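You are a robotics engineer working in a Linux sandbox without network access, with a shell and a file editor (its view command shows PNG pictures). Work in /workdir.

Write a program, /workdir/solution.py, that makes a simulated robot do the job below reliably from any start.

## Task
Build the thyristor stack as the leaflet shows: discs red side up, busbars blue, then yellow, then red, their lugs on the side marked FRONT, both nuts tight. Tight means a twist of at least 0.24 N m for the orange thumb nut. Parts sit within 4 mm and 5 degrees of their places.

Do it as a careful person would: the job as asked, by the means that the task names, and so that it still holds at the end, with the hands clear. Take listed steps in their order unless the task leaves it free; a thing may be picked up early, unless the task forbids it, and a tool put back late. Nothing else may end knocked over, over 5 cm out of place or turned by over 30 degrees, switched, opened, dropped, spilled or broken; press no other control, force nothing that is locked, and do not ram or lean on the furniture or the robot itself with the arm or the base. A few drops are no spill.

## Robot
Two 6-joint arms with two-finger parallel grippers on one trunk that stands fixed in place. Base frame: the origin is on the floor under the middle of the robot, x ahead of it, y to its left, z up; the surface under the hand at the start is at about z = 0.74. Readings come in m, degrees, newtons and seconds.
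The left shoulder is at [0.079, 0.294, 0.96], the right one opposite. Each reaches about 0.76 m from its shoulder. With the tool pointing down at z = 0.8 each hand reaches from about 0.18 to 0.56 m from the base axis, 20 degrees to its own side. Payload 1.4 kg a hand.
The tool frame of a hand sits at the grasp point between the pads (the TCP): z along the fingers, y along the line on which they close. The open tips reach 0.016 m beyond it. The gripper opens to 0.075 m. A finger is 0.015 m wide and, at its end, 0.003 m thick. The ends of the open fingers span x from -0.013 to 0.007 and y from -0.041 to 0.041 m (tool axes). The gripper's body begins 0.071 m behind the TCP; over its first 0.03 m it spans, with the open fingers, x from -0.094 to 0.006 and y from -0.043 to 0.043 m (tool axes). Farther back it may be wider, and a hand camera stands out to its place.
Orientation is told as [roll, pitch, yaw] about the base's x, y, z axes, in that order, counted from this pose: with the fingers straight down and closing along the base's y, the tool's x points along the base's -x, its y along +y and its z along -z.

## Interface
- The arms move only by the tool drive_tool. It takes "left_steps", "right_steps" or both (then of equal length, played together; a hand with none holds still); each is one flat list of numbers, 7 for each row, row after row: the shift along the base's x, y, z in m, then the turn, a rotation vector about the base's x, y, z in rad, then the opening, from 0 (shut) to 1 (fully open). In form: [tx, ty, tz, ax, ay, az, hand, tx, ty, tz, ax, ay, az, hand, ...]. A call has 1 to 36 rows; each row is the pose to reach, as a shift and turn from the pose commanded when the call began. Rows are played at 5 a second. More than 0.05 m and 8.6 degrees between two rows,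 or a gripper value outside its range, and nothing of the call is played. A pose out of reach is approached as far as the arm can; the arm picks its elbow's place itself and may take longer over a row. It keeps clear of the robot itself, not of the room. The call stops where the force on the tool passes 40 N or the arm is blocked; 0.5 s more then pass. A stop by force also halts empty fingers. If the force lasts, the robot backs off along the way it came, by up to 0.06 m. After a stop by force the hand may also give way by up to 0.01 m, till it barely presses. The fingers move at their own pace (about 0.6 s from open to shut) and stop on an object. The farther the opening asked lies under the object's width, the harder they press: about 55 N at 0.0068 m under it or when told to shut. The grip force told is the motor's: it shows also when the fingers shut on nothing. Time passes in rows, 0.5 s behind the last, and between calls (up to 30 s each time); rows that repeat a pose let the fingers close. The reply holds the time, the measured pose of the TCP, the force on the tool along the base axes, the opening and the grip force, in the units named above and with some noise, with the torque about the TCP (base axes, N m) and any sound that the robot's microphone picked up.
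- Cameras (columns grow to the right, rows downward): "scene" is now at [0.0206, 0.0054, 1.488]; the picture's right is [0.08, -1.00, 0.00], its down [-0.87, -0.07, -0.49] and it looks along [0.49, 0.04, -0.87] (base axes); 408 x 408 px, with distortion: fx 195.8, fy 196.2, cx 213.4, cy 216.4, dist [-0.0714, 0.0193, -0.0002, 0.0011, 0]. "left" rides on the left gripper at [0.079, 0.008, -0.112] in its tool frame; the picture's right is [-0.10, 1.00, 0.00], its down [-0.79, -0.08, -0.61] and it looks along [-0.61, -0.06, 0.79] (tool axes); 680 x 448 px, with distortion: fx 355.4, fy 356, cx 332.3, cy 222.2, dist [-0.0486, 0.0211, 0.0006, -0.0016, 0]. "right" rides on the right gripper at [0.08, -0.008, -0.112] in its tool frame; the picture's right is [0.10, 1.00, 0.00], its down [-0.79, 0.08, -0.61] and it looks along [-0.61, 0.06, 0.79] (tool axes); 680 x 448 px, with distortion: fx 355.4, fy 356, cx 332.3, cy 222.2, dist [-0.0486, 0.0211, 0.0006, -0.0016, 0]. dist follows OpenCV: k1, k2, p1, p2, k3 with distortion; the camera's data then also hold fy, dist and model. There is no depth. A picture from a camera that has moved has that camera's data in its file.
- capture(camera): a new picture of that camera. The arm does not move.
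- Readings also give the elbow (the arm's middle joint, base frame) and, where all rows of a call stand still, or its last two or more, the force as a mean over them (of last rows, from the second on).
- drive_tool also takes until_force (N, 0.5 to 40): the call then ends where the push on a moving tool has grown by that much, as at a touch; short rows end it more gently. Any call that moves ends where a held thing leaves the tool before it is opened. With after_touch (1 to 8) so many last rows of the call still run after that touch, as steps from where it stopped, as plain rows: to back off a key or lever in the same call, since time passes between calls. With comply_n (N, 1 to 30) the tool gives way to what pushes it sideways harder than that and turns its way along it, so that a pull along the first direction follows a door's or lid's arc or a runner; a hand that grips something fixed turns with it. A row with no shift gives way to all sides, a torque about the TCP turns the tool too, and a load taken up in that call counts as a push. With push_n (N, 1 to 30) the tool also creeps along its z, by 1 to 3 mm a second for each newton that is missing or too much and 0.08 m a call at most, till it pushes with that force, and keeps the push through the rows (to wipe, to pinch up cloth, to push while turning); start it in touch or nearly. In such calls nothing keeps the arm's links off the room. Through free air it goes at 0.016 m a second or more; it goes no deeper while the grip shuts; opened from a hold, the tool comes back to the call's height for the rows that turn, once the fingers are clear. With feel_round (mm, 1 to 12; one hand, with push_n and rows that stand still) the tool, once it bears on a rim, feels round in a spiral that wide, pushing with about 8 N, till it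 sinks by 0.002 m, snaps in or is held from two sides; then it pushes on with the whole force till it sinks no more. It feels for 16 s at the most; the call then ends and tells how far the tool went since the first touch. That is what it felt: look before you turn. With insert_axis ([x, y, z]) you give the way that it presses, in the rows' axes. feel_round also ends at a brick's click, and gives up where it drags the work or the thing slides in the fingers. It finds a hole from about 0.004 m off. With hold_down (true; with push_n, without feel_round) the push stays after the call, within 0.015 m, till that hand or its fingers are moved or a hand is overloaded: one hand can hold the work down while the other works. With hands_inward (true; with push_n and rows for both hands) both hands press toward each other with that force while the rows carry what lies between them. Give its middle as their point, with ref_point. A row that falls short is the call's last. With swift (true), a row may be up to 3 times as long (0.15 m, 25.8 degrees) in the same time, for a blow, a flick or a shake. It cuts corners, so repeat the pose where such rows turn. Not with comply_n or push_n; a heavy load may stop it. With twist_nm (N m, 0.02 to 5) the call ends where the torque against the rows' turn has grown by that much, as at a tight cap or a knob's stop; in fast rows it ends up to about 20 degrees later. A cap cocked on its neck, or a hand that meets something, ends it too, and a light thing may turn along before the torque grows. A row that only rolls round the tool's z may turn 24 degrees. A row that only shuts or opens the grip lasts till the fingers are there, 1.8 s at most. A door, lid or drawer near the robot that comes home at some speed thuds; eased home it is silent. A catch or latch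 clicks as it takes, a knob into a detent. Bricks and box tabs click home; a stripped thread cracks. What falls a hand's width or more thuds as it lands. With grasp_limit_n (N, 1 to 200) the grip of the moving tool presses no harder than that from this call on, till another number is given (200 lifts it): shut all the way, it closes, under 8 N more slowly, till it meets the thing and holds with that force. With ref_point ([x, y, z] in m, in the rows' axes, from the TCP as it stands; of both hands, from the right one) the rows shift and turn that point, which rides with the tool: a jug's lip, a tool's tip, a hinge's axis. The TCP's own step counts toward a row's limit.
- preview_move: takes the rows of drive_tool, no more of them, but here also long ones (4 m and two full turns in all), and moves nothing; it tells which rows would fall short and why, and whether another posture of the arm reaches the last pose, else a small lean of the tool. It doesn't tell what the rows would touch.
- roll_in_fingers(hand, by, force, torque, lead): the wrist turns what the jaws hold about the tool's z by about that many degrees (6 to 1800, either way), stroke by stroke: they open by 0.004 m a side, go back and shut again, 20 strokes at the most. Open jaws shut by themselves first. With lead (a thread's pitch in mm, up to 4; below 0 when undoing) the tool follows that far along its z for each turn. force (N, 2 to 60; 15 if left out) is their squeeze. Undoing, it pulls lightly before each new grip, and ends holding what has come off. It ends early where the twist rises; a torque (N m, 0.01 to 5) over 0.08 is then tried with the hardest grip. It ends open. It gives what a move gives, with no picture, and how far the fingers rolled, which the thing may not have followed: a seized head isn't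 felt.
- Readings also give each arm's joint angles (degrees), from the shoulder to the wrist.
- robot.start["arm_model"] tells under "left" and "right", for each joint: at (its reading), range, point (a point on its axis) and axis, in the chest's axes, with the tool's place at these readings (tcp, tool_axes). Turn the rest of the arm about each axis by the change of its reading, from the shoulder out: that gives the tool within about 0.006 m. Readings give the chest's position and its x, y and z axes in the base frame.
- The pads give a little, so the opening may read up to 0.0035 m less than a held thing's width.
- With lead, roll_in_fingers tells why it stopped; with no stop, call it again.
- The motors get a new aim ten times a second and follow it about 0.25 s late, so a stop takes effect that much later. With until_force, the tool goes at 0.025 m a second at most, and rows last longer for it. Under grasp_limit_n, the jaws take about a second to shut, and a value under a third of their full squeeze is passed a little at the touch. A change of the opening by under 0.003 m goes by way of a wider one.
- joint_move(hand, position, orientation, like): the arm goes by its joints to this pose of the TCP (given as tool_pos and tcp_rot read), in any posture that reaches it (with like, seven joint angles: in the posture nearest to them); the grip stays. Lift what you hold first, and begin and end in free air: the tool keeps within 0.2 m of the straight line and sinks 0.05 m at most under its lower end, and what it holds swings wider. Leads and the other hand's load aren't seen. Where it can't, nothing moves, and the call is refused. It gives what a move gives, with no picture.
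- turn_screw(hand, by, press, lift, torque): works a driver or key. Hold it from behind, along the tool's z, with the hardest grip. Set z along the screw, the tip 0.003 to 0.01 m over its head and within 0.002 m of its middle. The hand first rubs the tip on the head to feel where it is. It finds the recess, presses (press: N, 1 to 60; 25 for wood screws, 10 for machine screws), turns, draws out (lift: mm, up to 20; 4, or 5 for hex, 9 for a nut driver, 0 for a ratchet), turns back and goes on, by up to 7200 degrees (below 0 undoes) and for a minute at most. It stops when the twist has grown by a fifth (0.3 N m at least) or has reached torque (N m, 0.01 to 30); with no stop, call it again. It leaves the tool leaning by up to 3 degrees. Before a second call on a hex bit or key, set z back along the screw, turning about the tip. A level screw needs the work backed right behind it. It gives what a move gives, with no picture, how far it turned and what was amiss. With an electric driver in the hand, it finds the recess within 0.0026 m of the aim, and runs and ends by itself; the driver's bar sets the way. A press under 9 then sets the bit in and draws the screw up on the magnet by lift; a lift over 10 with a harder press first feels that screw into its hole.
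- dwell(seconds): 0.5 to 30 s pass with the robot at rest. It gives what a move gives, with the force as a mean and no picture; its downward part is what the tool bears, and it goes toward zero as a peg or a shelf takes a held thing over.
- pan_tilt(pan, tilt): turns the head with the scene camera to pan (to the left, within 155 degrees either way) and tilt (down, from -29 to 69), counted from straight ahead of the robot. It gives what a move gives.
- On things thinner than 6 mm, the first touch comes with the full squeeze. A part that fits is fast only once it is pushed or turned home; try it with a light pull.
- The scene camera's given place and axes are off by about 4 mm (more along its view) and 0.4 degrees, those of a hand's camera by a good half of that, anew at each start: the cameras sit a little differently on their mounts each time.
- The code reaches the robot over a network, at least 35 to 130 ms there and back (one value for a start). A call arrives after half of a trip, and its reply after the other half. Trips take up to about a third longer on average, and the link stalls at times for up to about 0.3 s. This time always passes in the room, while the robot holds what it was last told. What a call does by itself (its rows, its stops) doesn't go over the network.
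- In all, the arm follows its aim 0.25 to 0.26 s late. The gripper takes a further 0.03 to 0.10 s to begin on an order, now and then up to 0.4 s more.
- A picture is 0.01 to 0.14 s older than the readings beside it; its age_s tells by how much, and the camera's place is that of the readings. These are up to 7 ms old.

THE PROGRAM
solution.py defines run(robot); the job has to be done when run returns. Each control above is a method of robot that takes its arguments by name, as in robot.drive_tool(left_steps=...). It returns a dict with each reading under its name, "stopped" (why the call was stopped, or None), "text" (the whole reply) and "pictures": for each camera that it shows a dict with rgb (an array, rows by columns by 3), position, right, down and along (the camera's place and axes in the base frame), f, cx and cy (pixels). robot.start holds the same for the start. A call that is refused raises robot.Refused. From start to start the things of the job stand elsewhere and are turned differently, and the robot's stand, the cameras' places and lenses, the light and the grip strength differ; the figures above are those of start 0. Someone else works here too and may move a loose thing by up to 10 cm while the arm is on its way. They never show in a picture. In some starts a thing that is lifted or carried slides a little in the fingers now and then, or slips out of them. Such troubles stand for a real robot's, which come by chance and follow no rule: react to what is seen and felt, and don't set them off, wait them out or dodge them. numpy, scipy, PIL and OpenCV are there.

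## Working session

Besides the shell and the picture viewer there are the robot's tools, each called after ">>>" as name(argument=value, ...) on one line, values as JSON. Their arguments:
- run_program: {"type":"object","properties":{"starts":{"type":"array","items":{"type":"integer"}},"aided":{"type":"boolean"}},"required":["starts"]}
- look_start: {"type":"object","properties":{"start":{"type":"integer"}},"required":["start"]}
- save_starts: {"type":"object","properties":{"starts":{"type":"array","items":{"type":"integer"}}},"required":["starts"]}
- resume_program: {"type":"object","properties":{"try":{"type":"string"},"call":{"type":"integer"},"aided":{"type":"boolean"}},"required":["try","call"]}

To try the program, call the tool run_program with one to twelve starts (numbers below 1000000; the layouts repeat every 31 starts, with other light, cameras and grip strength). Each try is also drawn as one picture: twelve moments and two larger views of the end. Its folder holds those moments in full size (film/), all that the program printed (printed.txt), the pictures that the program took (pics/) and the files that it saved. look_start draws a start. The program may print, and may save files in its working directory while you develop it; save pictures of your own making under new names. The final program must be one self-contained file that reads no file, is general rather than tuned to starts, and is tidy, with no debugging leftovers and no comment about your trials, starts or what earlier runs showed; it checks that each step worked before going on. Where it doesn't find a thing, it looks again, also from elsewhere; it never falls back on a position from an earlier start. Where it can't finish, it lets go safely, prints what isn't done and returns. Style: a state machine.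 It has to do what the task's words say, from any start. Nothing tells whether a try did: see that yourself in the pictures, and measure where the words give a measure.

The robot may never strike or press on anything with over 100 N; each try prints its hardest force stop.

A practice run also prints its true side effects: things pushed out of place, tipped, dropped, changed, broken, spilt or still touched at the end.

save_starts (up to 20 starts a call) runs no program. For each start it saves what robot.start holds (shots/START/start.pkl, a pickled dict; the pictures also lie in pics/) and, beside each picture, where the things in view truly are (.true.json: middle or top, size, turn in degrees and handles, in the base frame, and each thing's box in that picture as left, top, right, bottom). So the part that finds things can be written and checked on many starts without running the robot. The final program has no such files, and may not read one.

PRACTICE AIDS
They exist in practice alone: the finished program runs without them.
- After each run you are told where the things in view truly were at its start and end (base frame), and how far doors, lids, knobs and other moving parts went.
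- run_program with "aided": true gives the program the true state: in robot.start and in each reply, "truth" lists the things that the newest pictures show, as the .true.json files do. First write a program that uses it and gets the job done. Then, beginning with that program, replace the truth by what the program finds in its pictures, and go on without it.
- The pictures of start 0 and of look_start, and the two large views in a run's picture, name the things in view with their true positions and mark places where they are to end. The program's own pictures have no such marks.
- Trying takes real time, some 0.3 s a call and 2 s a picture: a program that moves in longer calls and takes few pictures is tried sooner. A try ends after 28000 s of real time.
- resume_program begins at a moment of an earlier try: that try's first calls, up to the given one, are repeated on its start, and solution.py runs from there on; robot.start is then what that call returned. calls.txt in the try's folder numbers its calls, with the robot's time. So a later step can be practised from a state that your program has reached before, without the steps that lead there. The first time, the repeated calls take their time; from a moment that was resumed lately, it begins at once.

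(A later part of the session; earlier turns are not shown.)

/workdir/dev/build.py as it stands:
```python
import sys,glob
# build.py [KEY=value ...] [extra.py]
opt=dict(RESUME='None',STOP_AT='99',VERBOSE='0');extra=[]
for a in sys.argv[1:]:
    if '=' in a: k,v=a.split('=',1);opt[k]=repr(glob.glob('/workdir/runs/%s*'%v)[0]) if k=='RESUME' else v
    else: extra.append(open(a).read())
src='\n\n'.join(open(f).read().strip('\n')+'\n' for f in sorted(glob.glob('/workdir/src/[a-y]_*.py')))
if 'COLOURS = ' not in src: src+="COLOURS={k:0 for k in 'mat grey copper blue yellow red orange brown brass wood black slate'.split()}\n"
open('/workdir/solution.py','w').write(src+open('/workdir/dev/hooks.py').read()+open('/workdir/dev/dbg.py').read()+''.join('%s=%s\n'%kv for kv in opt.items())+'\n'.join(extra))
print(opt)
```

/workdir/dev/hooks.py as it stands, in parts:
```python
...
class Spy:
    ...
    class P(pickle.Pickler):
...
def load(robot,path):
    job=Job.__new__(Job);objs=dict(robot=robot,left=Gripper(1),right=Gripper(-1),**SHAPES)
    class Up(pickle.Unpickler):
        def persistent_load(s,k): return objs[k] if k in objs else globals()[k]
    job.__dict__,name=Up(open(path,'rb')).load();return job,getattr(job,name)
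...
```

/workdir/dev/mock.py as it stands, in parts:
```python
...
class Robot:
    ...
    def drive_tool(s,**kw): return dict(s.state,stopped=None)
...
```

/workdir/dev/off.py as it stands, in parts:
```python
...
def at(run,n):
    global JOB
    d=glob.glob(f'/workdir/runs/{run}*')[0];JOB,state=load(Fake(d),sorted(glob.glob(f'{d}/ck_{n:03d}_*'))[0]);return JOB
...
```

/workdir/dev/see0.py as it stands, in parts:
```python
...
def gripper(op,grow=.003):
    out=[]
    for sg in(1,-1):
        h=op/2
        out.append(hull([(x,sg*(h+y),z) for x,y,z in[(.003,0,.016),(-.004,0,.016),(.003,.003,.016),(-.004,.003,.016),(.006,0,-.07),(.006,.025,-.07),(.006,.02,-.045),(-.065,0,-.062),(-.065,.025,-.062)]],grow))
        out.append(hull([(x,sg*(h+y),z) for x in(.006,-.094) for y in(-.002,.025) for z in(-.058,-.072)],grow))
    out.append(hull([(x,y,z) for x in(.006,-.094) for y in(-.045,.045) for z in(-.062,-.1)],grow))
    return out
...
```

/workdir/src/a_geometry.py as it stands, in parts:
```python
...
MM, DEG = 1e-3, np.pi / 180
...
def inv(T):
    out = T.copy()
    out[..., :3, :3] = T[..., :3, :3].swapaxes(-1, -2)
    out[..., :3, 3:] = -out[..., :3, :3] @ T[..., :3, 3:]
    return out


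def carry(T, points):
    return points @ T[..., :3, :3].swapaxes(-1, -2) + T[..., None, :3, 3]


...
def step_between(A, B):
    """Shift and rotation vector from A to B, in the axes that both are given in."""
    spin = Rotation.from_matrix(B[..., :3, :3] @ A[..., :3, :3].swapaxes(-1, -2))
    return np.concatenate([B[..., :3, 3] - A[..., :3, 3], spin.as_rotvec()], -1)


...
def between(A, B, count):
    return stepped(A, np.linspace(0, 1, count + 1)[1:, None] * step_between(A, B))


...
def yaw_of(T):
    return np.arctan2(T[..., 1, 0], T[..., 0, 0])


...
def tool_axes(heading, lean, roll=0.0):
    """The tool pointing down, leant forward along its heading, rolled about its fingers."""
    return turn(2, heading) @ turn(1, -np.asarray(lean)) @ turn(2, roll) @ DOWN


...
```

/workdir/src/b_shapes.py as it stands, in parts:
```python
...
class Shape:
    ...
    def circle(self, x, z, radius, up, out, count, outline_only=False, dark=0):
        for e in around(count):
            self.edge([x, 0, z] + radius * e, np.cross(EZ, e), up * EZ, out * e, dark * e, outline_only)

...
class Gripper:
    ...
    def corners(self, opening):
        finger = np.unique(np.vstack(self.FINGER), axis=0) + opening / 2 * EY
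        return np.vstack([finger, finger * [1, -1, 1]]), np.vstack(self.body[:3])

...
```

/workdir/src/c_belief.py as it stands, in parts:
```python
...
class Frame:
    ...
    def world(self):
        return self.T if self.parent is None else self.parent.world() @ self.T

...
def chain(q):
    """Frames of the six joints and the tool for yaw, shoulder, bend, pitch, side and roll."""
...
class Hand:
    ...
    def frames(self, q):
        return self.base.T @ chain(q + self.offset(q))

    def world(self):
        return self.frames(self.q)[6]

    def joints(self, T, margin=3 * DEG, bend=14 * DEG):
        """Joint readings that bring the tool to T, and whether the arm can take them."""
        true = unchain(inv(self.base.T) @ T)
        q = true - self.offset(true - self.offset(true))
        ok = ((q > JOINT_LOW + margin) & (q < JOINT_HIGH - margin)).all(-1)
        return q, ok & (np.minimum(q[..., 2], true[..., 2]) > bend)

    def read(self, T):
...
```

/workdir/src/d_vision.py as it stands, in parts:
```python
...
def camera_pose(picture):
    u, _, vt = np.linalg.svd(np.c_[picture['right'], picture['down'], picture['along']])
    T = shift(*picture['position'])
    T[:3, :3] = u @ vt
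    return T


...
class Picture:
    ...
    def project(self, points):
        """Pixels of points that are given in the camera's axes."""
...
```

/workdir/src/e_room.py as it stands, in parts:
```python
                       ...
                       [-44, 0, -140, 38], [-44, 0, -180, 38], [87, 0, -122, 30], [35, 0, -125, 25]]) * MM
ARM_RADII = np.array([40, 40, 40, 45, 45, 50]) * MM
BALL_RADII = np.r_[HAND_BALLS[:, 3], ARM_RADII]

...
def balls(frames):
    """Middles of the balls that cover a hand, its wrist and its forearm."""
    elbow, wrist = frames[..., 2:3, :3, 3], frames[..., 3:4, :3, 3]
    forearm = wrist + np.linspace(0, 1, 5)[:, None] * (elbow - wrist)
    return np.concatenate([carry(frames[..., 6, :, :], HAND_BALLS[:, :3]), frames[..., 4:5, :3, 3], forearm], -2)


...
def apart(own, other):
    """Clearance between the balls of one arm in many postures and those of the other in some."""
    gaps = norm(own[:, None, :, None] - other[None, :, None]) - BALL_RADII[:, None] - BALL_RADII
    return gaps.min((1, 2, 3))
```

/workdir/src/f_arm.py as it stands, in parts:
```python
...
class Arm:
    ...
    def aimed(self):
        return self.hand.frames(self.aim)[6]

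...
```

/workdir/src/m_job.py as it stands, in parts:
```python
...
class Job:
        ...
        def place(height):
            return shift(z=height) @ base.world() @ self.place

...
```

>>> run_program(starts=[0,22], aided=true)

```text
start 0: the program ran to its end; ended at 84 s after 52 calls; force stops 0; side effects: stack nut0 is still touched; picture: runs/012_start0/film.png
truly, at the start (base frame, m): brown insulator middle [0.5, 0.069, 0.749], turned -132.0 degrees; blue-tipped busbar middle [0.346, -0.058, 0.763], turned 152.0 degrees; cooling block middle [0.541, 0.25, 0.752], turned -158.0 degrees; disc thyristor middle [0.462, 0.17, 0.75], turned -149.0 degrees; yellow-tipped busbar middle [0.42, -0.149, 0.762], turned -125.0 degrees; cooling block middle [0.596, 0.146, 0.752], turned -142.0 degrees; disc thyristor middle [0.373, 0.094, 0.75], turned 146.0 degrees; red-tipped busbar middle [0.501, -0.207, 0.762], turned -125.0 degrees; cooling block middle [0.692, 0.11, 0.752], turned -137.0 degrees; brown insulator middle [0.427, 0.022, 0.749], turned 24.0 degrees; clamp bar middle [0.74, 0.024, 0.745], turned -149.0 degrees; orange thumb nut middle [0.677, -0.064, 0.75], turned 118.0 degrees; orange thumb nut middle [0.585, -0.144, 0.75], turned 67.0 degrees; busbar rest middle [0.434, -0.159, 0.745], turned -125.0 degrees; stack foot middle [0.544, -0.021, 0.834], turned -135.0 degrees
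truly, at the end (base frame, m): brown insulator middle [0.5, 0.069, 0.749], turned -132.0 degrees; blue-tipped busbar middle [0.346, -0.058, 0.763], turned 152.0 degrees; cooling block middle [0.541, 0.25, 0.752], turned -158.0 degrees; disc thyristor middle [0.462, 0.17, 0.75], turned -149.0 degrees; yellow-tipped busbar middle [0.42, -0.149, 0.762], turned -125.0 degrees; cooling block middle [0.538, 0.149, 0.752], turned -152.0 degrees; disc thyristor middle [0.373, 0.094, 0.75], turned 146.0 degrees; red-tipped busbar middle [0.501, -0.207, 0.762], turned -125.0 degrees; cooling block middle [0.692, 0.11, 0.752], turned -137.0 degrees; brown insulator middle [0.427, 0.022, 0.749], turned 24.0 degrees; clamp bar middle [0.714, 0.038, 0.745], turned -169.0 degrees; orange thumb nut middle [0.676, -0.063, 0.785], turned 121.0 degrees; orange thumb nut middle [0.585, -0.144, 0.75], turned 67.0 degrees; stack foot middle [0.543, -0.017, 0.834], turned -130.0 degrees; leaflet middle [0.747, -0.233, 0.873], turned -128.0 degrees; busbar rest middle [0.434, -0.159, 0.745], turned -125.0 degrees
1.6 thum!0.55/40/13 | cool 0.81/108/4 true-est [ 0.3  -0.33  1.05] tilt 0
  ended [-116.27 -124.08] -17.157429850186944
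#27 HAUL clamp bar left cost 33.4 from [-172.  108.]/-14 to [-149.   80.]/-41 joints [-23.54  82.34  24.76   6.68 -17.98  53.2 ]
#28  follow l 2 miss [1.25 1.47 4.19] dq [-0.07 -0.08 -0.6   0.28 -0.14 -0.  ]
#29  settle l 1 calls miss 3.0 trim [ 0.06  0.06  0.42 -0.01  0.03 -0.  ]
#30  follow l 1 miss [ 1.04 -2.82 -3.4 ] dq [ 0.   -0.41  1.2  -0.19  0.01  0.06]
#31  look l seen 6 innov 3.7 red !0.61/44/4 | clam 0.97/35/1 true-est [ 1.43 -0.91  0.31] tilt 0
#32  follow l 1 miss [ 1.41 -0.25 -2.25] dq [-0.14  0.05  0.42 -0.34  0.15  0.  ]
#32  settle l 1 calls miss 2.7 trim [ 0.06  0.06  0.42 -0.01  0.03 -0.  ]
#33  look l seen 7 innov 0.6  | clam 0.97/39/3 true-est [ 1.46 -1.06  0.35] tilt 0
#34  follow l 1 miss [-0.03 -2.02 -3.21] dq [ 0.05 -0.07  0.59 -0.09  0.04  0.06]
#35  settle l 2 calls miss 0.5 trim [ 0.03  0.1   0.06  0.04  0.01 -0.04]
#36  follow l 1 miss [-0.4   1.15  2.61] dq [-0.03 -0.1  -0.17 -0.01  0.11  0.07]
#38  follow l 1 miss [-7.09 -0.93  3.03] dq [ 0.45 -0.13 -0.41  0.18  0.81 -1.72]
#40  follow l 1 miss [ 0.13 -0.54 -4.1 ] dq [-0.08  0.4   0.34 -0.85  0.3  -0.17]
#41  look l seen 8 innov 1.3  | clam 0.89/46/2 true-est [ 1.5  -1.08  0.31] tilt 0
  ended [-163.43   79.58] -33.39168790808153
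#41 CHOOSE 75s 
#41 FETCH 75s thumb nut right cost 6.7 lean 52 at [-0. -0. 11.] w31 from [-65. 127.]/-107 to STACK tilt 0 z 189
#42  follow l 1 miss [ 0.32 -0.89 -1.39] dq [-0.04 -0.09  0.41 -0.11  0.17 -0.19]
#43  follow r 2 miss [0.07 0.83 2.04] dq [-0.1  -0.17 -0.1   0.39  0.12 -0.08]
#44  look r seen 4 innov 6.4  | thum 1.00/40/9 true-est [ 1.56 -2.42  0.03] tilt 0
#45  settle r 1 calls miss 1.5 trim [ 0.05  0.07  0.18 -0.32 -0.08  0.04]
#46  look r seen 3 innov 0.4  | thum 1.00/40/3 true-est [ 1.55 -2.47 -0.  ] tilt 0
#47  follow r 1 miss [-0.8  -0.94  0.52] dq [ 0.17 -0.15  0.53 -0.76 -0.26  0.06]
#48  settle r 1 calls miss 1.8 trim [-0.05  0.16 -0.14  0.14  0.08  0.01]
#50  follow r 1 miss [-0.6   0.   -1.61] dq [ 0.01  0.38 -0.38  0.09  0.07 -0.02]
#51  look r seen 3 innov 2.1  | thum 0.95/20/2 true-est [ 2.23 -3.78 -0.02] tilt 0 inhand [-0.21 -1.   -1.84  1.63 -0.26 -0.01]
#51 BRING 91s 
  #52 STOP stopped in row 12 (left hand): the arm was blocked; the commanded pose is now the measured one
#52 TROUBLE the left arm was stopped (stopped in row 12 (left hand): the arm was blocked; the commanded pose is now the measured one)

start 22: the program ran to its end; ended at 68 s after 39 calls; force stops 0; side effects: none; picture: runs/012_start22/film.png
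truly, at the start (base frame, m): brown insulator middle [0.533, 0.13, 0.749], turned -138.0 degrees; blue-tipped busbar middle [0.385, 0.012, 0.758], turned 125.0 degrees; cooling block middle [0.571, 0.256, 0.752], turned -143.0 degrees; disc thyristor middle [0.477, 0.187, 0.75], turned -153.0 degrees; yellow-tipped busbar middle [0.444, -0.08, 0.762], turned -142.0 degrees; cooling block middle [0.629, 0.183, 0.752], turned -140.0 degrees; disc thyristor middle [0.416, 0.1, 0.75], turned -133.0 degrees; red-tipped busbar middle [0.506, -0.158, 0.762], turned -142.0 degrees; cooling block middle [0.698, 0.133, 0.752], turned -139.0 degrees; brown insulator middle [0.504, 0.055, 0.749], turned -36.0 degrees; clamp bar middle [0.761, 0.077, 0.745], turned -132.0 degrees; orange thumb nut middle [0.691, -0.01, 0.75], turned -154.0 degrees; orange thumb nut middle [0.647, -0.051, 0.75], turned -126.0 degrees; busbar rest middle [0.455, -0.093, 0.745], turned -142.0 degrees; stack foot middle [0.58, 0.014, 0.834], turned -135.0 degrees
truly, at the end (base frame, m): brown insulator middle [0.406, 0.057, 0.749], turned -152.0 degrees; blue-tipped busbar middle [0.385, 0.012, 0.758], turned 125.0 degrees; cooling block middle [0.571, 0.256, 0.752], turned -143.0 degrees; disc thyristor middle [0.477, 0.187, 0.75], turned -153.0 degrees; yellow-tipped busbar middle [0.444, -0.08, 0.762], turned -142.0 degrees; cooling block middle [0.629, 0.183, 0.752], turned -140.0 degrees; disc thyristor middle [0.419, 0.104, 0.75], turned -129.0 degrees; red-tipped busbar middle [0.506, -0.158, 0.762], turned -142.0 degrees; cooling block middle [0.698, 0.133, 0.752], turned -139.0 degrees; brown insulator middle [0.504, 0.055, 0.749], turned -36.0 degrees; clamp bar middle [0.761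, 0.077, 0.745], turned -132.0 degrees; orange thumb nut middle [0.691, -0.01, 0.75], turned -154.0 degrees; orange thumb nut middle [0.647, -0.051, 0.75], turned -126.0 degrees; busbar rest middle [0.455, -0.093, 0.745], turned -142.0 degrees; stack foot middle [0.58, 0.014, 0.834], turned -135.0 degrees; printer power switch middle [0.186, -0.702, 0.835], slid to 0.0 (shut 0.0, open 0.01)
truly, parts that move: printer power switch slides from 0 (shut) to 10 (open) mm: 0 at the start, 0 to 0 on the way, 0 at the end
.13  0.11  0.15 -0.21]
#9  look l seen 8 innov 6.9  
#10  follow l 1 miss [ 0.45  0.3  -0.2 ] dq [-0.2  -0.4   0.36 -0.26  0.09  0.02]
#11  follow r 1 miss [ 1.14  0.22 -0.09] dq [ 0.   -0.45  0.72 -0.5  -0.21 -0.04]
#12  look r seen 10 innov 7.9  
#13  follow r 1 miss [ 0.8  -0.61  1.33] dq [ 0.01 -0.61  0.83 -0.39 -0.02  0.07]
#14  look r seen 9 innov 5.0 disc!0.44/43/2 
#15  follow r 1 miss [-0.53  0.74 -0.42] dq [-0.07 -0.01  0.14 -0.28  0.14  0.1 ]
#16  look r seen 12 innov 2.8 busb!0.57/89/9 
#16 CHOOSE 41s 
#16 FETCH 43s insulator left cost 13.1 lean 10 at [0. 0. 6.] w42 from [ -48. -116.]/-3 to [ 216. -192.]/-29
#17  follow l 1 miss [0.09 0.64 0.98] dq [-0.07 -0.29  0.34 -0.34  0.1  -0.07]
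#18  look l seen 8 innov 5.0  | insu 0.83/60/1 true-est [-1.42  1.14  0.03] tilt 0
#19  follow l 1 miss [ 1.04 -2.21 -1.82] dq [-0.01 -0.16  0.6  -0.25 -0.01  0.14]
#22  settle l 4 calls miss 3.1 trim [ 0.07 -0.01 -0.43  0.46 -0.02 -0.21]
#23  look l seen 7 innov 1.3 clam!0.37/38/0 | insu 0.80/60/1 true-est [-1.38  1.18  0.05] tilt 0
#24  follow l 1 miss [ 0.57 -0.93  0.67] dq [ 0.02 -0.29  0.3  -0.11 -0.05 -0.2 ]
#25  settle l 1 calls miss 1.5 trim [ 0.06  0.16 -0.6   0.53  0.01 -0.09]
#27  follow l 1 miss [-0.39 -0.74 -1.46] dq [ 0.11  0.57 -0.83  0.66 -0.05 -0.11]
#28  look l seen 8 innov 1.3  | insu 0.75/52/1 true-est [-1.    1.08 -0.56] tilt 0 inhand [ 0.63 -0.63 -0.07  0.81  0.67 -0.02]
#28 SET_ASIDE 59s 
#29  follow l 2 miss [-120.48   33.75   12.61] dq [ 17.2    5.24 -12.37   6.81  -0.24   2.38]
#30  follow l 1 miss [-120.78   35.39   13.28] dq [ 17.11   5.09 -12.61   7.34  -0.01   2.35]
#32  settle l 3 calls miss 126.3 trim [-5.   -5.    5.   -5.    0.03 -2.91]
#33  follow l 1 miss [-119.57   38.28   15.25] dq [ 17.     4.59 -12.56   7.2   -0.13   1.66]
#35  follow l 1 miss [-120.12   37.61  -24.19] dq [ 17.04   9.53 -10.39   0.15  -0.12   1.61]
#36  look l seen 6 innov 1.8 foot!0.46/41/0 busb!0.65/51/13 insu!0.00/20/0 | insu 0.00/20/0 true-est [-127.8    34.46    5.  ] tilt 22
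#36 CHOOSE 71s 
#36 FETCH 72s insulator left cost 10.4 lean 61 at [ 0.  0. 12.] w42 from [ 216. -192.]/-29 to STACK tilt 0 z 19
#37  follow r 1 miss [-0.04 -0.17 -0.03] dq [ 0.08  0.05  0.02  0.04 -0.01 -0.3 ]
#38  follow l 1 miss [-122.4    26.35   -9.11] dq [ 26.78   6.4  -13.47  12.75 -22.31  -2.18]
#39  look l seen 7 innov 3.2 busb!0.64/59/9 disc!0.60/63/1 insu!0.51/47/17 | insu 0.51/47/17 true-est [-123.56   38.7     0.  ] tilt 0
#39 TROUBLE the insulator is not where it was
```

```bash
cd /workdir; ls runs/012_start0/film runs/012_start22/film; sed -n 14,40p runs/012_start0/printed.txt | cut -c1-200; python3 -c "
import cv2
for n in ('0','22'):
    im=cv2.imread(f'runs/012_start{n}/film.png');print(im.shape)
"
```

```text
runs/012_start0/film:
00_0s.png
01_7s.png
02_14s.png
03_21s.png
04_27s.png
05_38s.png
06_44s.png
07_55s.png
08_62s.png
09_71s.png
10_84s.png
11_84s.png

runs/012_start22/film:
00_0s.png
01_7s.png
02_10s.png
03_15s.png
04_20s.png
05_28s.png
06_40s.png
07_46s.png
08_53s.png
09_58s.png
10_65s.png
11_68s.png
#15  look r seen 11 innov 0.2  
#15 HAUL cooling block left cost 14.2 from [-155.  -81.]/-6 to [-111. -113.]/-34 joints [-20.36  45.33  88.57 -12.98   0.86   4.38]
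#16  follow l 1 miss [-0.93  0.1   0.58] dq [ 0.09  0.03 -0.28  0.34 -0.   -0.05]
#17  look l seen 7 innov 1.6  | cool 0.75/113/7 true-est [ 0.42 -0.42  0.95] tilt 0
#18  follow l 1 miss [-1.61  0.35  0.88] dq [ 0.1   0.03 -0.28  0.19  0.16 -0.01]
#18  settle l 1 calls miss 1.9 trim [0. 0. 0. 0. 0. 0.]
#19  look l seen 7 innov 0.7  | cool 0.73/113/3 true-est [ 0.51 -0.44  1.  ] tilt 0
#20  follow l 1 miss [-0.68  1.42  1.42] dq [-0.03 -0.03 -0.1  -0.27  0.09  0.  ]
#21  settle l 2 calls miss 1.0 trim [ 0.02  0.02  0.06  0.16 -0.05 -0.  ]
#22  follow l 1 miss [ 1.31  0.08 -0.18] dq [-0.13 -0.03 -0.02  0.19  0.03 -0.17]
#24  follow l 1 miss [ 3.58 -3.3  -2.46] dq [-0.08 -0.15  0.23  0.95 -0.44  0.02]
#26  follow l 1 miss [-0.26 -1.36 -1.36] dq [-0.02  0.11 -0.06  0.36  0.38 -0.14]
#27  look l seen 11 innov 1.6 thum!0.55/40/13 | cool 0.81/108/4 true-est [ 0.3  -0.33  1.05] tilt 0
  ended [-116.27 -124.08] -17.157429850186944
#27 HAUL clamp bar left cost 33.4 from [-172.  108.]/-14 to [-149.   80.]/-41 joints [-23.54  82.34  24.76   6.68 -17.98  53.2 ]
#28  follow l 2 miss [1.25 1.47 4.19] dq [-0.07 -0.08 -0.6   0.28 -0.14 -0.  ]
#29  settle l 1 calls miss 3.0 trim [ 0.06  0.06  0.42 -0.01  0.03 -0.  ]
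#30  follow l 1 miss [ 1.04 -2.82 -3.4 ] dq [ 0.   -0.41  1.2  -0.19  0.01  0.06]
#31  look l seen 6 innov 3.7 red !0.61/44/4 | clam 0.97/35/1 true-est [ 1.43 -0.91  0.31] tilt 0
#32  follow l 1 miss [ 1.41 -0.25 -2.25] dq [-0.14  0.05  0.42 -0.34  0.15  0.  ]
#32  settle l 1 calls miss 2.7 trim [ 0.06  0.06  0.42 -0.01  0.03 -0.  ]
#33  look l seen 7 innov 0.6  | clam 0.97/39/3 true-est [ 1.46 -1.06  0.35] tilt 0
#34  follow l 1 miss [-0.03 -2.02 -3.21] dq [ 0.05 -0.07  0.59 -0.09  0.04  0.06]
#35  settle l 2 calls miss 0.5 trim [ 0.03  0.1   0.06  0.04  0.01 -0.04]
#36  follow l 1 miss [-0.4   1.15  2.61] dq [-0.03 -0.1  -0.17 -0.01  0.11  0.07]
#38  follow l 1 miss [-7.09 -0.93  3.03] dq [ 0.45 -0.13 -0.41  0.18  0.81 -1.72]
#40  follow l 1 miss [ 0.13 -0.54 -4.1 ] dq [-0.08  0.4   0.34 -0.85  0.3  -0.17]
(1000, 1280, 3)
(1000, 1280, 3)
```

View /workdir/runs/012_start22/film.png

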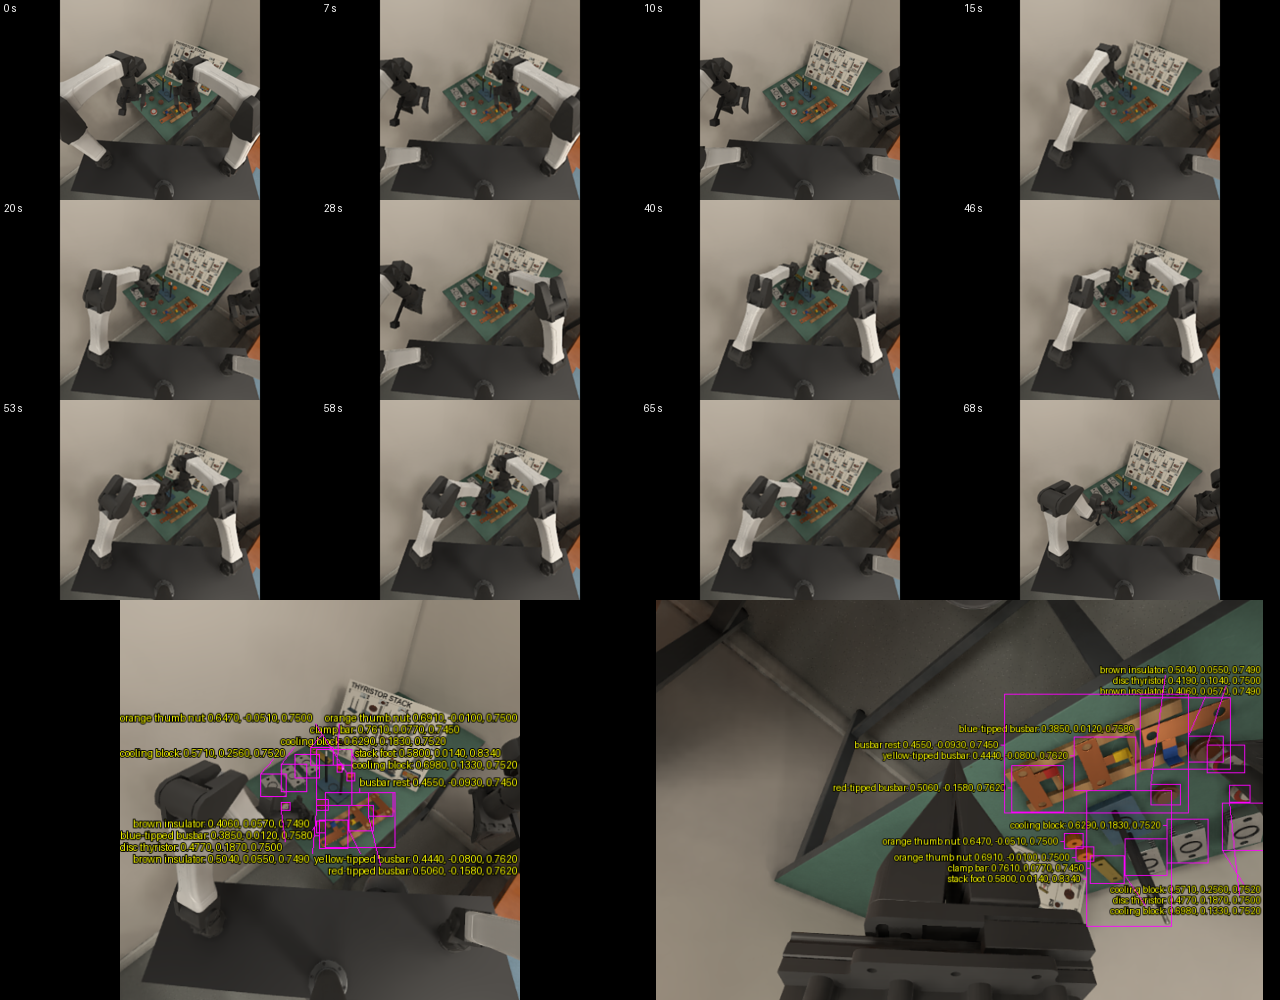

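View /workdir/runs/012_start0/film.png

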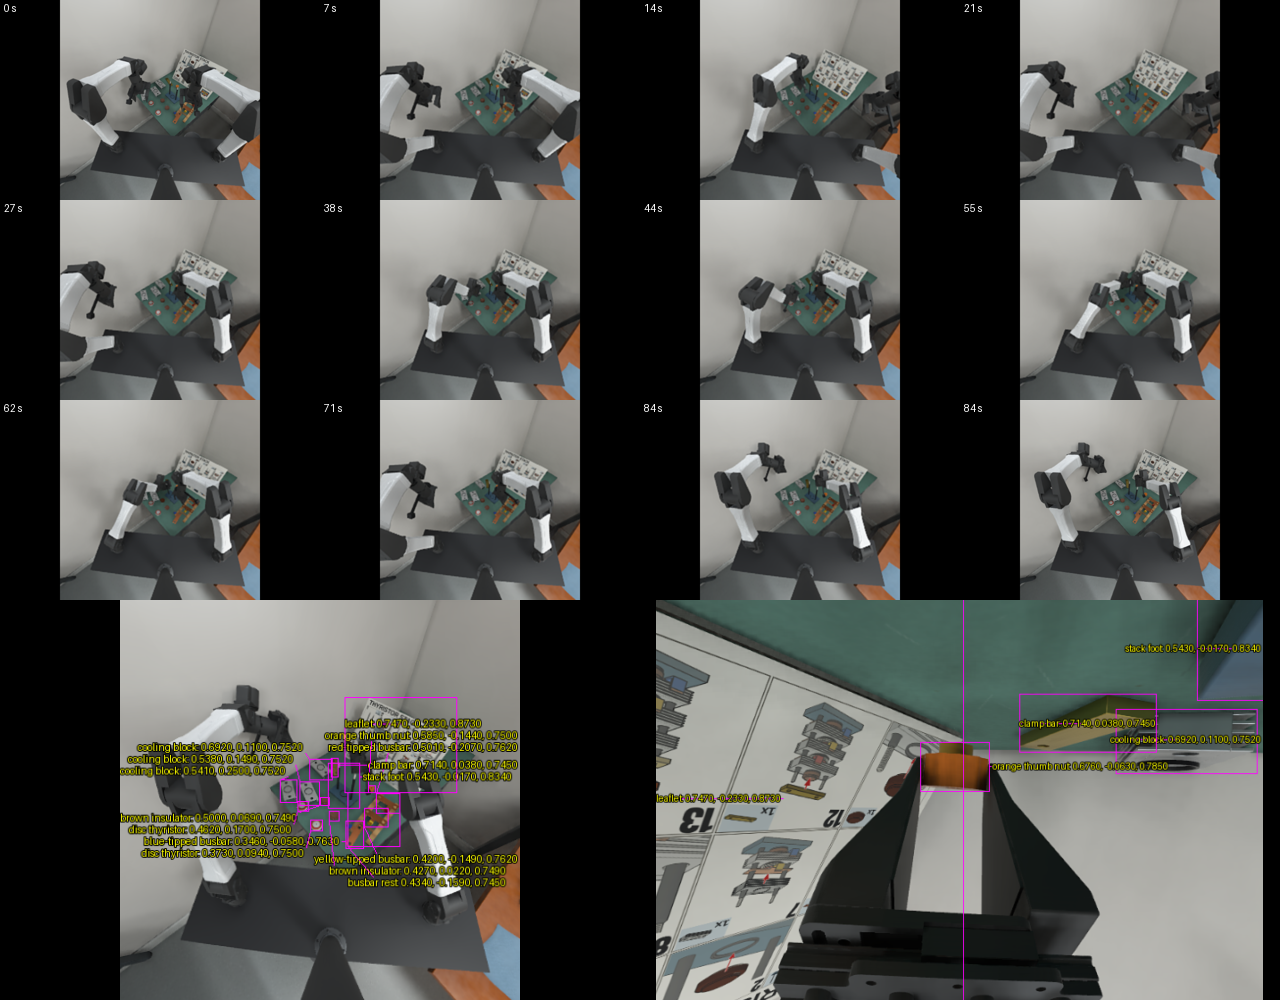

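```bash
cd /workdir; cat > /tmp/t.py <<'E'
exec(open('/workdir/dev/off.py').read())
import pickle
job=at('012_start0',51);B=inv(job.room.bench);P=pickle.load(open('/workdir/runs/012_start0/plays.pkl','rb'))
p=P[-1];arm=job.arms[0];print(p['n'],p['side'],p['q0']/DEG,p['q']/DEG,p['rows'])
F=arm.hand.frames(p['q']);print('frames in bench',(B@F)[:,:3,3]*1e3);print('base',F[:,:3,3]*1e3)
f,b=arm.gripper.corners(0.);print('min X of hand',carry(B@F[6],np.vstack([f,b]))[:,0].min())
print('apart',apart(balls(F)[None],arm.partner.balls()))
print('foot',(B@job.stack[0].world())[:2,3]*1e3,yaw_of(B@job.stack[0].world())/DEG)
for n in (15,41):
    try: j=at('012_start0',n);print(n,'foot',(B@j.stack[0].world())[:2,3]*1e3,yaw_of(B@j.stack[0].world())/DEG)
    except Exception as e: print(n,e)
job=at('012_start22',28);P=pickle.load(open('/workdir/runs/012_start22/plays.pkl','rb'));arm=job.arms[0]
for p in P:
    if p['n'] in(29,30,38):
        F=arm.hand.frames(p['q']);print(p['n'],p['q']/DEG,p['aim']/DEG,'apart',apart(balls(F)[None],arm.partner.balls()),apart(balls(arm.hand.frames(p['aim']))[None],arm.partner.balls()))
        print(F[:,:3,3]*1e3)
print(arm.partner.hand.frames(arm.partner.hand.q)[:,:3,3]*1e3)
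E
python3 /tmp/t.py; cat runs/012_start22/calls.txt | sed -n 26,39p; cat runs/012_start0/calls.txt | tail -3; grep -n "foot" runs/012_start0/printed.txt | cut -c1-160
```

```text
52 left [  6.85 -12.28  91.71  78.78   0.54   6.89] [ -1.54  31.38  57.23  37.7  -38.61  33.85] 12
frames in bench [[ 116.69 -573.71  219.64]
 [ 102.8  -559.33  219.65]
 [   8.84 -461.98  446.35]
 [-166.32 -280.61  451.58]
 [-200.33 -245.41  396.08]
 [-200.33 -245.41  396.08]
 [-183.1  -135.46  264.87]]
base [[  55.81  302.16  959.64]
 [  75.81  301.82  959.65]
 [ 211.08  299.42 1186.35]
 [ 463.19  295.03 1191.58]
 [ 512.13  294.19 1136.08]
 [ 512.13  294.19 1136.08]
 [ 577.69  204.26 1004.87]]
min X of hand -0.2387301545879657
apart [0.21]
foot [-3.39 -2.78] 4.800877286845148
15 list index out of range
41 foot [-2.88 -2.16] 4.893770122275914
29 [-35.84  39.18  77.78  36.78  -0.1   -1.79] [-53.04  33.94  90.15  29.97   0.14  -4.17] apart [0.03] [0.07]
[[  64.47  301.53  959.  ]
 [  80.74  289.89  958.91]
 [ 220.74  187.36 1157.86]
 [ 405.46   56.47 1046.71]
 [ 415.62   50.06  973.7 ]
 [ 415.62   50.06  973.7 ]
 [ 401.33   58.02  802.43]]
30 [-35.93  41.24  78.5   33.9    0.12  -1.89] [-53.04  36.15  91.1   26.56   0.14  -4.23] apart [0.04] [0.08]
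[[  64.47  301.53  959.  ]
 [  80.72  289.86  958.91]
 [ 226.32  183.02 1151.47]
 [ 406.24   55.22 1029.4 ]
 [ 416.47   48.73  956.4 ]
 [ 416.47   48.73  956.4 ]
 [ 402.72   57.06  785.1 ]]
38 [-21.24  32.57 131.2  -56.3  -37.48  10.43] [-48.02  26.17 144.68 -69.05 -15.17  12.61] apart [0.13] [0.14]
[[  64.47  301.53  959.  ]
 [  83.14  294.37  958.96]
 [ 220.85  239.11 1177.32]
 [ 291.04  214.86  936.3 ]
 [ 347.7   193.6   893.71]
 [ 347.7   193.6   893.71]
 [ 393.79   74.25  778.67]]
[[  64.03 -298.84  963.  ]
 [  81.69 -289.45  962.99]
 [ 251.5  -198.7  1143.61]
 [ 473.79  -80.49 1158.55]
 [ 474.83  -80.13 1084.56]
 [ 474.83  -80.13 1084.56]
 [ 485.51 -117.31  916.91]]
26 47.9 s drive_tool
27 49.6 s drive_tool
28 49.7 s capture
29 52.5 s drive_tool
30 53.7 s drive_tool
31 54.4 s drive_tool
32 55.2 s drive_tool
33 56.5 s drive_tool
34 58.3 s drive_tool
35 59.1 s drive_tool
36 59.1 s capture
37 65.3 s drive_tool
38 67.9 s drive_tool
39 68.0 s capture
50 80.8 s drive_tool
51 80.9 s capture
52 84.3 s drive_tool
```

```bash
cd /workdir; cat > /tmp/t.py <<'E'
exec(open('/workdir/dev/off.py').read())
import pickle
out=[]
for run,n,fr in(('012_start0',51,'11_84s'),('012_start22',28,'09_58s')):
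    job=at(run,n);P=pickle.load(open(f'/workdir/runs/{run}/plays.pkl','rb'))
    j=json.load(open(f'/workdir/runs/{run}/pics/000_scene.json'));im=cv2.imread(f'/workdir/runs/{run}/film/{fr}.png');print(im.shape);j['rgb']=im[:,:,::-1]
    pic=Picture(j,None);V=inv(camera_pose(j));sc=4
    im=cv2.resize(im,None,fx=sc,fy=sc,interpolation=cv2.INTER_CUBIC)
    for arm in job.arms:
        q=[p for p in P if p['side']==arm.side and p['n']<=(52 if n==51 else 35)][-1]['q'];b=carry(V,balls(arm.hand.frames(q)))
        for c,r in zip(b,BALL_RADII):
            u=pic.project(c[None])[0];cv2.circle(im,tuple(np.int32((u+.5)*sc)),int(r/c[2]*196*sc),(0,255,255),1,16)
    B=job.room.bench
    for pts in([[-.275,-.25,0],[-.275,.5,0]],[[-.275,-.25,.45],[-.275,.1,.45]]):
        u=pic.project(carry(V@B,np.linspace(*pts,20)));cv2.polylines(im,[np.int32((u+.5)*sc)],False,(0,0,255),1,16)
    out.append(im[250:950,300:1000] if n==51 else im[350:1050,550:1250])
cv2.imwrite('/workdir/m.png',np.hstack(out))
E
rm -f m.png; python3 /tmp/t.py
```

```text
(400, 640, 3)
(400, 640, 3)
```

```bash
cd /workdir; sed -i "s/print(im.shape);/im=cv2.resize(im[:,120:520],(408,408),interpolation=cv2.INTER_CUBIC);/" /tmp/t.py; rm -f m.png; python3 /tmp/t.py
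```

```text
(no output)
```

View /workdir/m.png

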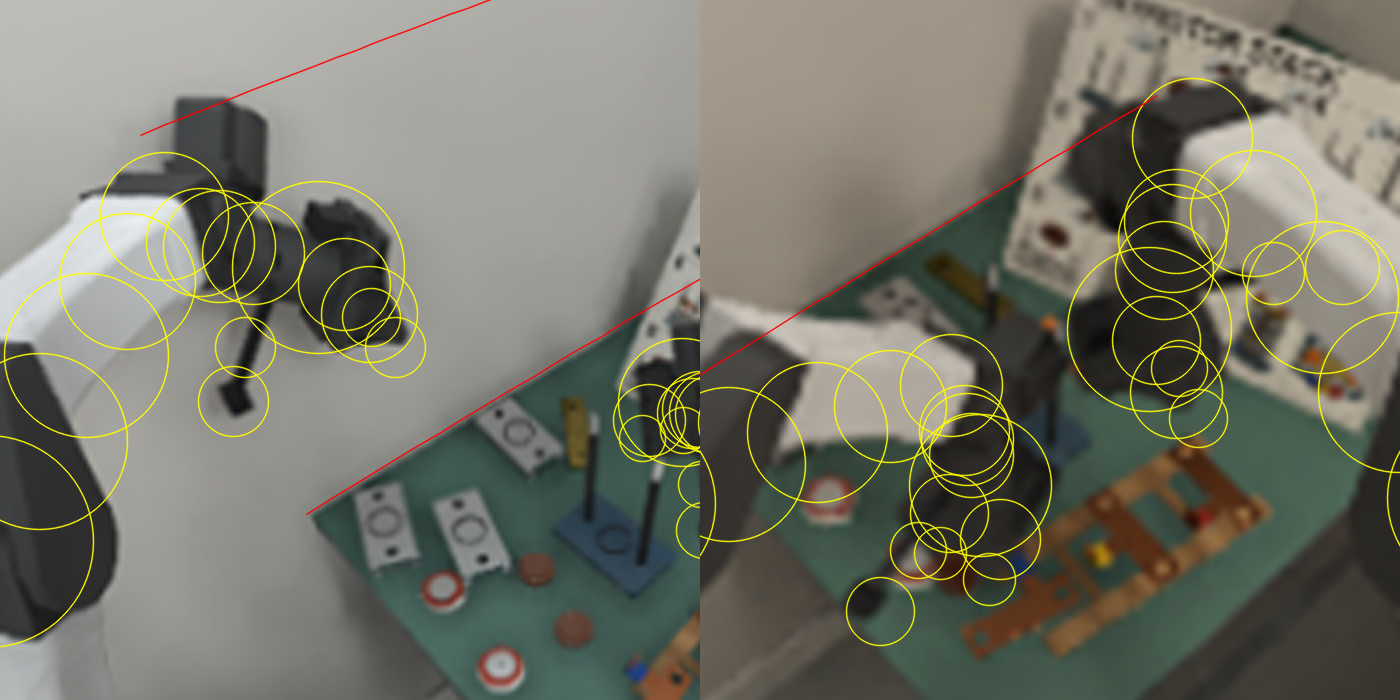

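```bash
cd /workdir; python3 - <<'E'
def sub(f,a,b,n=1):
    s=open(f).read();assert a in s,(f,a);open(f,'w').write(s.replace(a,b) if n==0 else s.replace(a,b,n))
f='src/e_room.py'
sub(f,'''ARM_RADII = np.array([40, 40, 40, 45, 45, 50]) * MM
''','''WRIST_BALLS = np.array([[74, 0, 0, 40], [74, 0, 45, 42], [74, 0, 78, 42], [25, 0, 55, 42]]) * MM
ARM_RADII = np.r_[WRIST_BALLS[:, 3], np.array([45, 45, 48, 50, 55]) * MM]
''')
sub(f,"frames[..., 4:5, :3, 3], forearm], -2)","\n                           carry(frames[..., 3, :, :], WRIST_BALLS[:, :3]), forearm], -2)")
sub(f,"HAND_BALLS[:, :3]), \n","HAND_BALLS[:, :3]),\n")
E
python3 dev/build.py; rm -f m.png; sed -i 's/^cv2.imwrite.*/cv2.imwrite("\/workdir\/m.png",np.hstack([o[50:500,30:530] if i==0 else o[50:500,150:650] for i,o in enumerate(out)]))/' /tmp/t.py; python3 /tmp/t.py
cat > dev/x_prev.py <<'E'
def experiment(job,state):
    arm=job.arms[0];rnd=np.random.default_rng(0);done=0
    T0=arm.aimed();print(arm.command[:3,3],arm.reading[:3,3])
    while done<60:
        T=tool_axes(rnd.uniform(-1.2,.3),rnd.uniform(0,1),rnd.uniform(-.3,.3));T[:3,3]=[rnd.uniform(.25,.6),rnd.uniform(-.15,.15),rnd.uniform(.8,1.05)]
        W=between(T0,T,12);q,ok=arm.hand.joints(W)
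        if not ok.all(): continue
        ap=apart(balls(arm.hand.frames(q)),arm.partner.balls())
        if not -.01<ap.min()<.07: continue
        done+=1;P=arm.hand.place@chain(q)[:,6]
        r=job.robot.r.preview_move(left_steps=np.c_[step_between(arm.command,P),np.full(12,.5)].ravel().tolist())
        print((ap*1e3).round().astype(int),r['text'][:260 if done<8 else 110].replace('\n',' '))
    T=tool_axes(-.6,.3);T[:3,3]=[.42,-.08,.95]
    P=between(arm.command,T,20);c=arm.command
    r=job.robot.drive_tool(left_steps=np.c_[step_between(c,P),np.full(20,0.)].ravel().tolist());print({k:v for k,v in r.items() if k not in('truth',)})
    r=job.robot.drive_tool(left_steps=[0,0,0,0,0,0,0]*3);print(r['text'])
    return None
E
python3 dev/build.py VERBOSE=1 RESUME=012_start22/ck_028 dev/x_prev.py
```

```text
{'RESUME': 'None', 'STOP_AT': '99', 'VERBOSE': '0'}
{'RESUME': "'/workdir/runs/012_start22/ck_028_set_aside.pkl'", 'STOP_AT': '99', 'VERBOSE': '1'}
```

View /workdir/m.png

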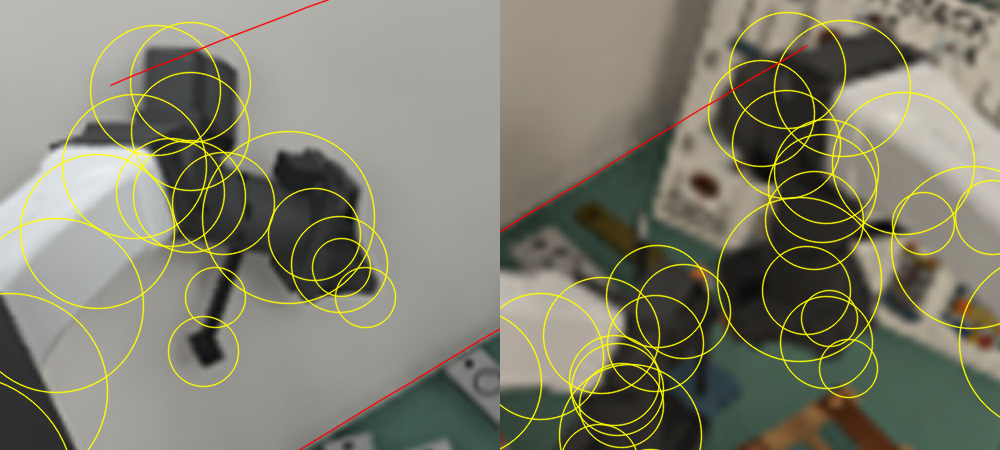

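>>> resume_program(try="012_start22", call=28, aided=true)

```text
start 22: the program ran to its end; ended at 60 s after 62 calls; force stops 0; side effects: stack insulator0 is still touched; stack foot is still touched; picture: runs/013_start22/film.png
truly, at the start (base frame, m): brown insulator middle [0.533, 0.13, 0.749], turned -138.0 degrees; blue-tipped busbar middle [0.385, 0.012, 0.758], turned 125.0 degrees; cooling block middle [0.571, 0.256, 0.752], turned -143.0 degrees; disc thyristor middle [0.477, 0.187, 0.75], turned -153.0 degrees; yellow-tipped busbar middle [0.444, -0.08, 0.762], turned -142.0 degrees; cooling block middle [0.629, 0.183, 0.752], turned -140.0 degrees; disc thyristor middle [0.416, 0.1, 0.75], turned -133.0 degrees; red-tipped busbar middle [0.506, -0.158, 0.762], turned -142.0 degrees; cooling block middle [0.698, 0.133, 0.752], turned -139.0 degrees; brown insulator middle [0.504, 0.055, 0.749], turned -36.0 degrees; clamp bar middle [0.761, 0.077, 0.745], turned -132.0 degrees; orange thumb nut middle [0.691, -0.01, 0.75], turned -154.0 degrees; orange thumb nut middle [0.647, -0.051, 0.75], turned -126.0 degrees; busbar rest middle [0.455, -0.093, 0.745], turned -142.0 degrees; stack foot middle [0.58, 0.014, 0.834], turned -135.0 degrees
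truly, at the end (base frame, m): brown insulator middle [0.491, 0.061, 0.84], turned -141.0 degrees; blue-tipped busbar middle [0.385, 0.012, 0.758], turned 125.0 degrees; cooling block middle [0.571, 0.256, 0.752], turned -143.0 degrees; disc thyristor middle [0.477, 0.187, 0.75], turned -153.0 degrees; yellow-tipped busbar middle [0.444, -0.08, 0.762], turned -142.0 degrees; cooling block middle [0.629, 0.183, 0.752], turned -140.0 degrees; disc thyristor middle [0.416, 0.1, 0.75], turned -133.0 degrees; red-tipped busbar middle [0.506, -0.158, 0.762], turned -142.0 degrees; cooling block middle [0.698, 0.133, 0.752], turned -139.0 degrees; brown insulator middle [0.504, 0.055, 0.749], turned -36.0 degrees; clamp bar middle [0.761, 0.077, 0.745], turned -132.0 degrees; orange thumb nut middle [0.691, -0.01, 0.75], turned -154.0 degrees; orange thumb nut middle [0.647, -0.051, 0.75], turned -126.0 degrees; stack foot middle [0.58, 0.014, 0.834], turned -135.0 degrees; busbar rest middle [0.455, -0.093, 0.745], turned -142.0 degrees; leaflet middle [0.777, -0.186, 0.873], turned -120.0 degrees
: [0.2599, 0.183, 1.1181]\nleft hand out of reach, approached as far as the arm can: row 9 (row 9: the arm would meet the other arm; short by 0.016 m and 1.0 degrees)\nright_tool_pos: [0.4802, -0.1186, 0.9128]\nright_tcp_rot: [0.2, -5.0, 98.8]\nright_ft_force: [1.3, -0.4, 0.3]\nright_ft_torque: [0.0, 0.03, -0.02]\nright_opening: 0.0\nright_grip_force: 38.2\nright_joint angles: [26.9, 47.0, 0.0, 53.1, 78.6, 85.2, -71.9]\nright_elbow: [0.2499, -0.204, 1.14]\nleft joints allow a turn about the tool's z of: [0.0, -110.0]\nchest position: [0.0002, -0.0, 0.9601]\nchest axes: [[1.0, 0.0, 0.0], [0.0, 1.0, 0.0], [0.0, 0.0, 1.0]]\nhead pan, tilt: [2.6, 58.8]", 'time': 58.5, 'left_tool_pos':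 [0.4899, 0.0509, 0.8564], 'left_tcp_rot': [0.5, -13.8, -26.6], 'left_ft_force': [-0.2, 1.5, -1.7], 'left_ft_torque': [-0.09, 0.04, 0.09], 'left_opening': 0.0403, 'left_grip_force': 57.0, 'left_joint angles': [30.3, 53.1, 0.0, 54.8, 58.4, 91.4, 3.5], 'left_elbow': [0.2599, 0.183, 1.1181], 'left hand out of reach, approached as far as the arm can': 'row 9 (row 9: the arm would meet the other arm; short by 0.016 m and 1.0 degrees)', 'right_tool_pos': [0.4802, -0.1186, 0.9128], 'right_tcp_rot': [0.2, -5.0, 98.8], 'right_ft_force': [1.3, -0.4, 0.3], 'right_ft_torque': [0.0, 0.03, -0.02], 'right_opening': 0.0, 'right_grip_force': 38.2, 'right_joint angles': [26.9, 47.0, 0.0, 53.1, 78.6, 85.2, -71.9], 'right_elbow': [0.2499, -0.204, 1.14], "left joints allow a turn about the tool's z of": [0.0, -110.0], 'chest position': [0.0002, -0.0, 0.9601], 'chest axes': [[1.0, 0.0, 0.0], [0.0, 1.0, 0.0], [0.0, 0.0, 1.0]], 'head pan, tilt': [2.6, 58.8], 'pictures': {}}
time: 59.7
left_tool_pos: [0.4896, 0.0508, 0.8568]
left_tcp_rot: [0.3, -13.8, -26.8]
left_ft_force: [-3.6, 3.1, -1.9]
left_mean force: [1.25, 0.78, -1.31]
left_ft_torque: [-0.03, 0.01, 0.09]
left_opening: 0.0403
left_grip_force: 57.0
left_joint angles: [30.2, 52.9, 0.0, 55.1, 58.2, 91.1, 3.3]
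left_elbow: [0.2592, 0.184, 1.1191]
right_tool_pos: [0.4802, -0.1186, 0.9128]
right_tcp_rot: [0.2, -5.0, 98.8]
right_ft_force: [0.4, 0.3, -0.2]
right_mean force: [0.17, 0.09, -0.38]
right_ft_torque: [0.03, -0.02, 0.0]
right_opening: 0.0
right_grip_force: 38.9
right_joint angles: [26.9, 47.0, 0.0, 53.1, 78.6, 85.2, -71.9]
right_elbow: [0.2499, -0.204, 1.14]
left joints allow a turn about the tool's z of: [0.0, -110.0]
chest position: [0.0002, -0.0, 0.9601]
chest axes: [[1.0, 0.0, 0.0], [0.0, 1.0, 0.0], [0.0, 0.0, 1.0]]
head pan, tilt: [2.6, 58.8]
```

```bash
cd /workdir; sed -n 1,61p runs/013_start22/printed.txt | sed 's/left hand out of reach, approached as far as the arm can/OUT/' | cut -c1-175 | awk 'NR%2==1'
```

```text
[0.54 0.12 0.81] [0.53 0.12 0.8 ]
[76 69 65 63 58 55 55 58 63 68 75 83] every row is in reach
[74 68 61 55 47 41 37 35 35 37 41 47] every row is in reach
[70 61 48 41 34 30 29 28 31 33 37 45] every row is in reach
[77 71 67 64 57 48 39 31 24 16  9  2] every row is in reach
[ 78  77  72  63  58  57  60  67  79  93 111 131] every row is in reach
[73 66 59 49 43 40 42 44 44 47 52 58] every row is in reach
[80 78 77 74 71 70 71 73 71 67 64 63] every row is in reach
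[71 62 53 35 20 10  5  7 15 28 45 65] every row is in reach
[81 82 79 74 70 69 69 71 74 77 79 84] every row is in reach
[78 75 74 67 61 58 59 63 70 80 89 97] every row is in reach
[73 66 62 48 38 31 29 32 40 52 68 86] every row is in reach
[ 78  76  77  70  64  62  62  66  73  82  94 107] every row is in reach
[81 77 75 72 70 67 62 57 51 47 42 37] every row is in reach
[70 60 47 36 32 25 19 16 16 20 25 29] every row is in reach
[ 69  62  43  28  21  23  34  52  72  87 104 121] left hand would fall short: row 12 (row 12: the arm would meet the robot's body; short by 0.015 m and 2.0 degr
[67 55 38 25 21 15 13 11 13 21 30 32] every row is in reach
[76 69 62 55 49 43 38 33 28 20 11  2] every row is in reach
[75 68 62 55 41 30 20 13  9  9 13 21] every row is in reach
[79 75 73 72 69 64 60 57 55 55 55 57] every row is in reach
[77 72 69 61 53 45 38 33 29 26 24 24] every row is in reach
[75 68 62 59 54 46 39 34 31 29 30 33] every row is in reach
[79 74 70 67 64 60 55 50 46 43 39 34] every row is in reach
[78 74 72 71 67 63 62 62 64 65 67 71] every row is in reach
[73 67 58 53 51 48 48 51 57 66 76 89] every row is in reach
[79 77 77 73 67 64 64 66 70 78 87 98] every row is in reach
[81 78 75 72 68 65 61 57 50 44 37 31] every row is in reach
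[75 70 67 63 55 48 41 36 31 28 25 24] every row is in reach
[74 66 59 53 43 35 28 23 16  8  1 -6] every row is in reach
[69 61 44 31 25 29 41 60 78 87 87 89] every row is in reach
[ 68  60  43  28  21  23  34  43  54  68  85 103] every row is in reach
```

```bash
cd /workdir; sed -n 1,61p runs/013_start22/printed.txt | grep -v "every row" | cut -c1-175
```

```text
[0.54 0.12 0.81] [0.53 0.12 0.8 ]
[ 69  62  43  28  21  23  34  52  72  87 104 121] left hand would fall short: row 12 (row 12: the arm would meet the robot's body; short by 0.015 m and 2.0 degr
```

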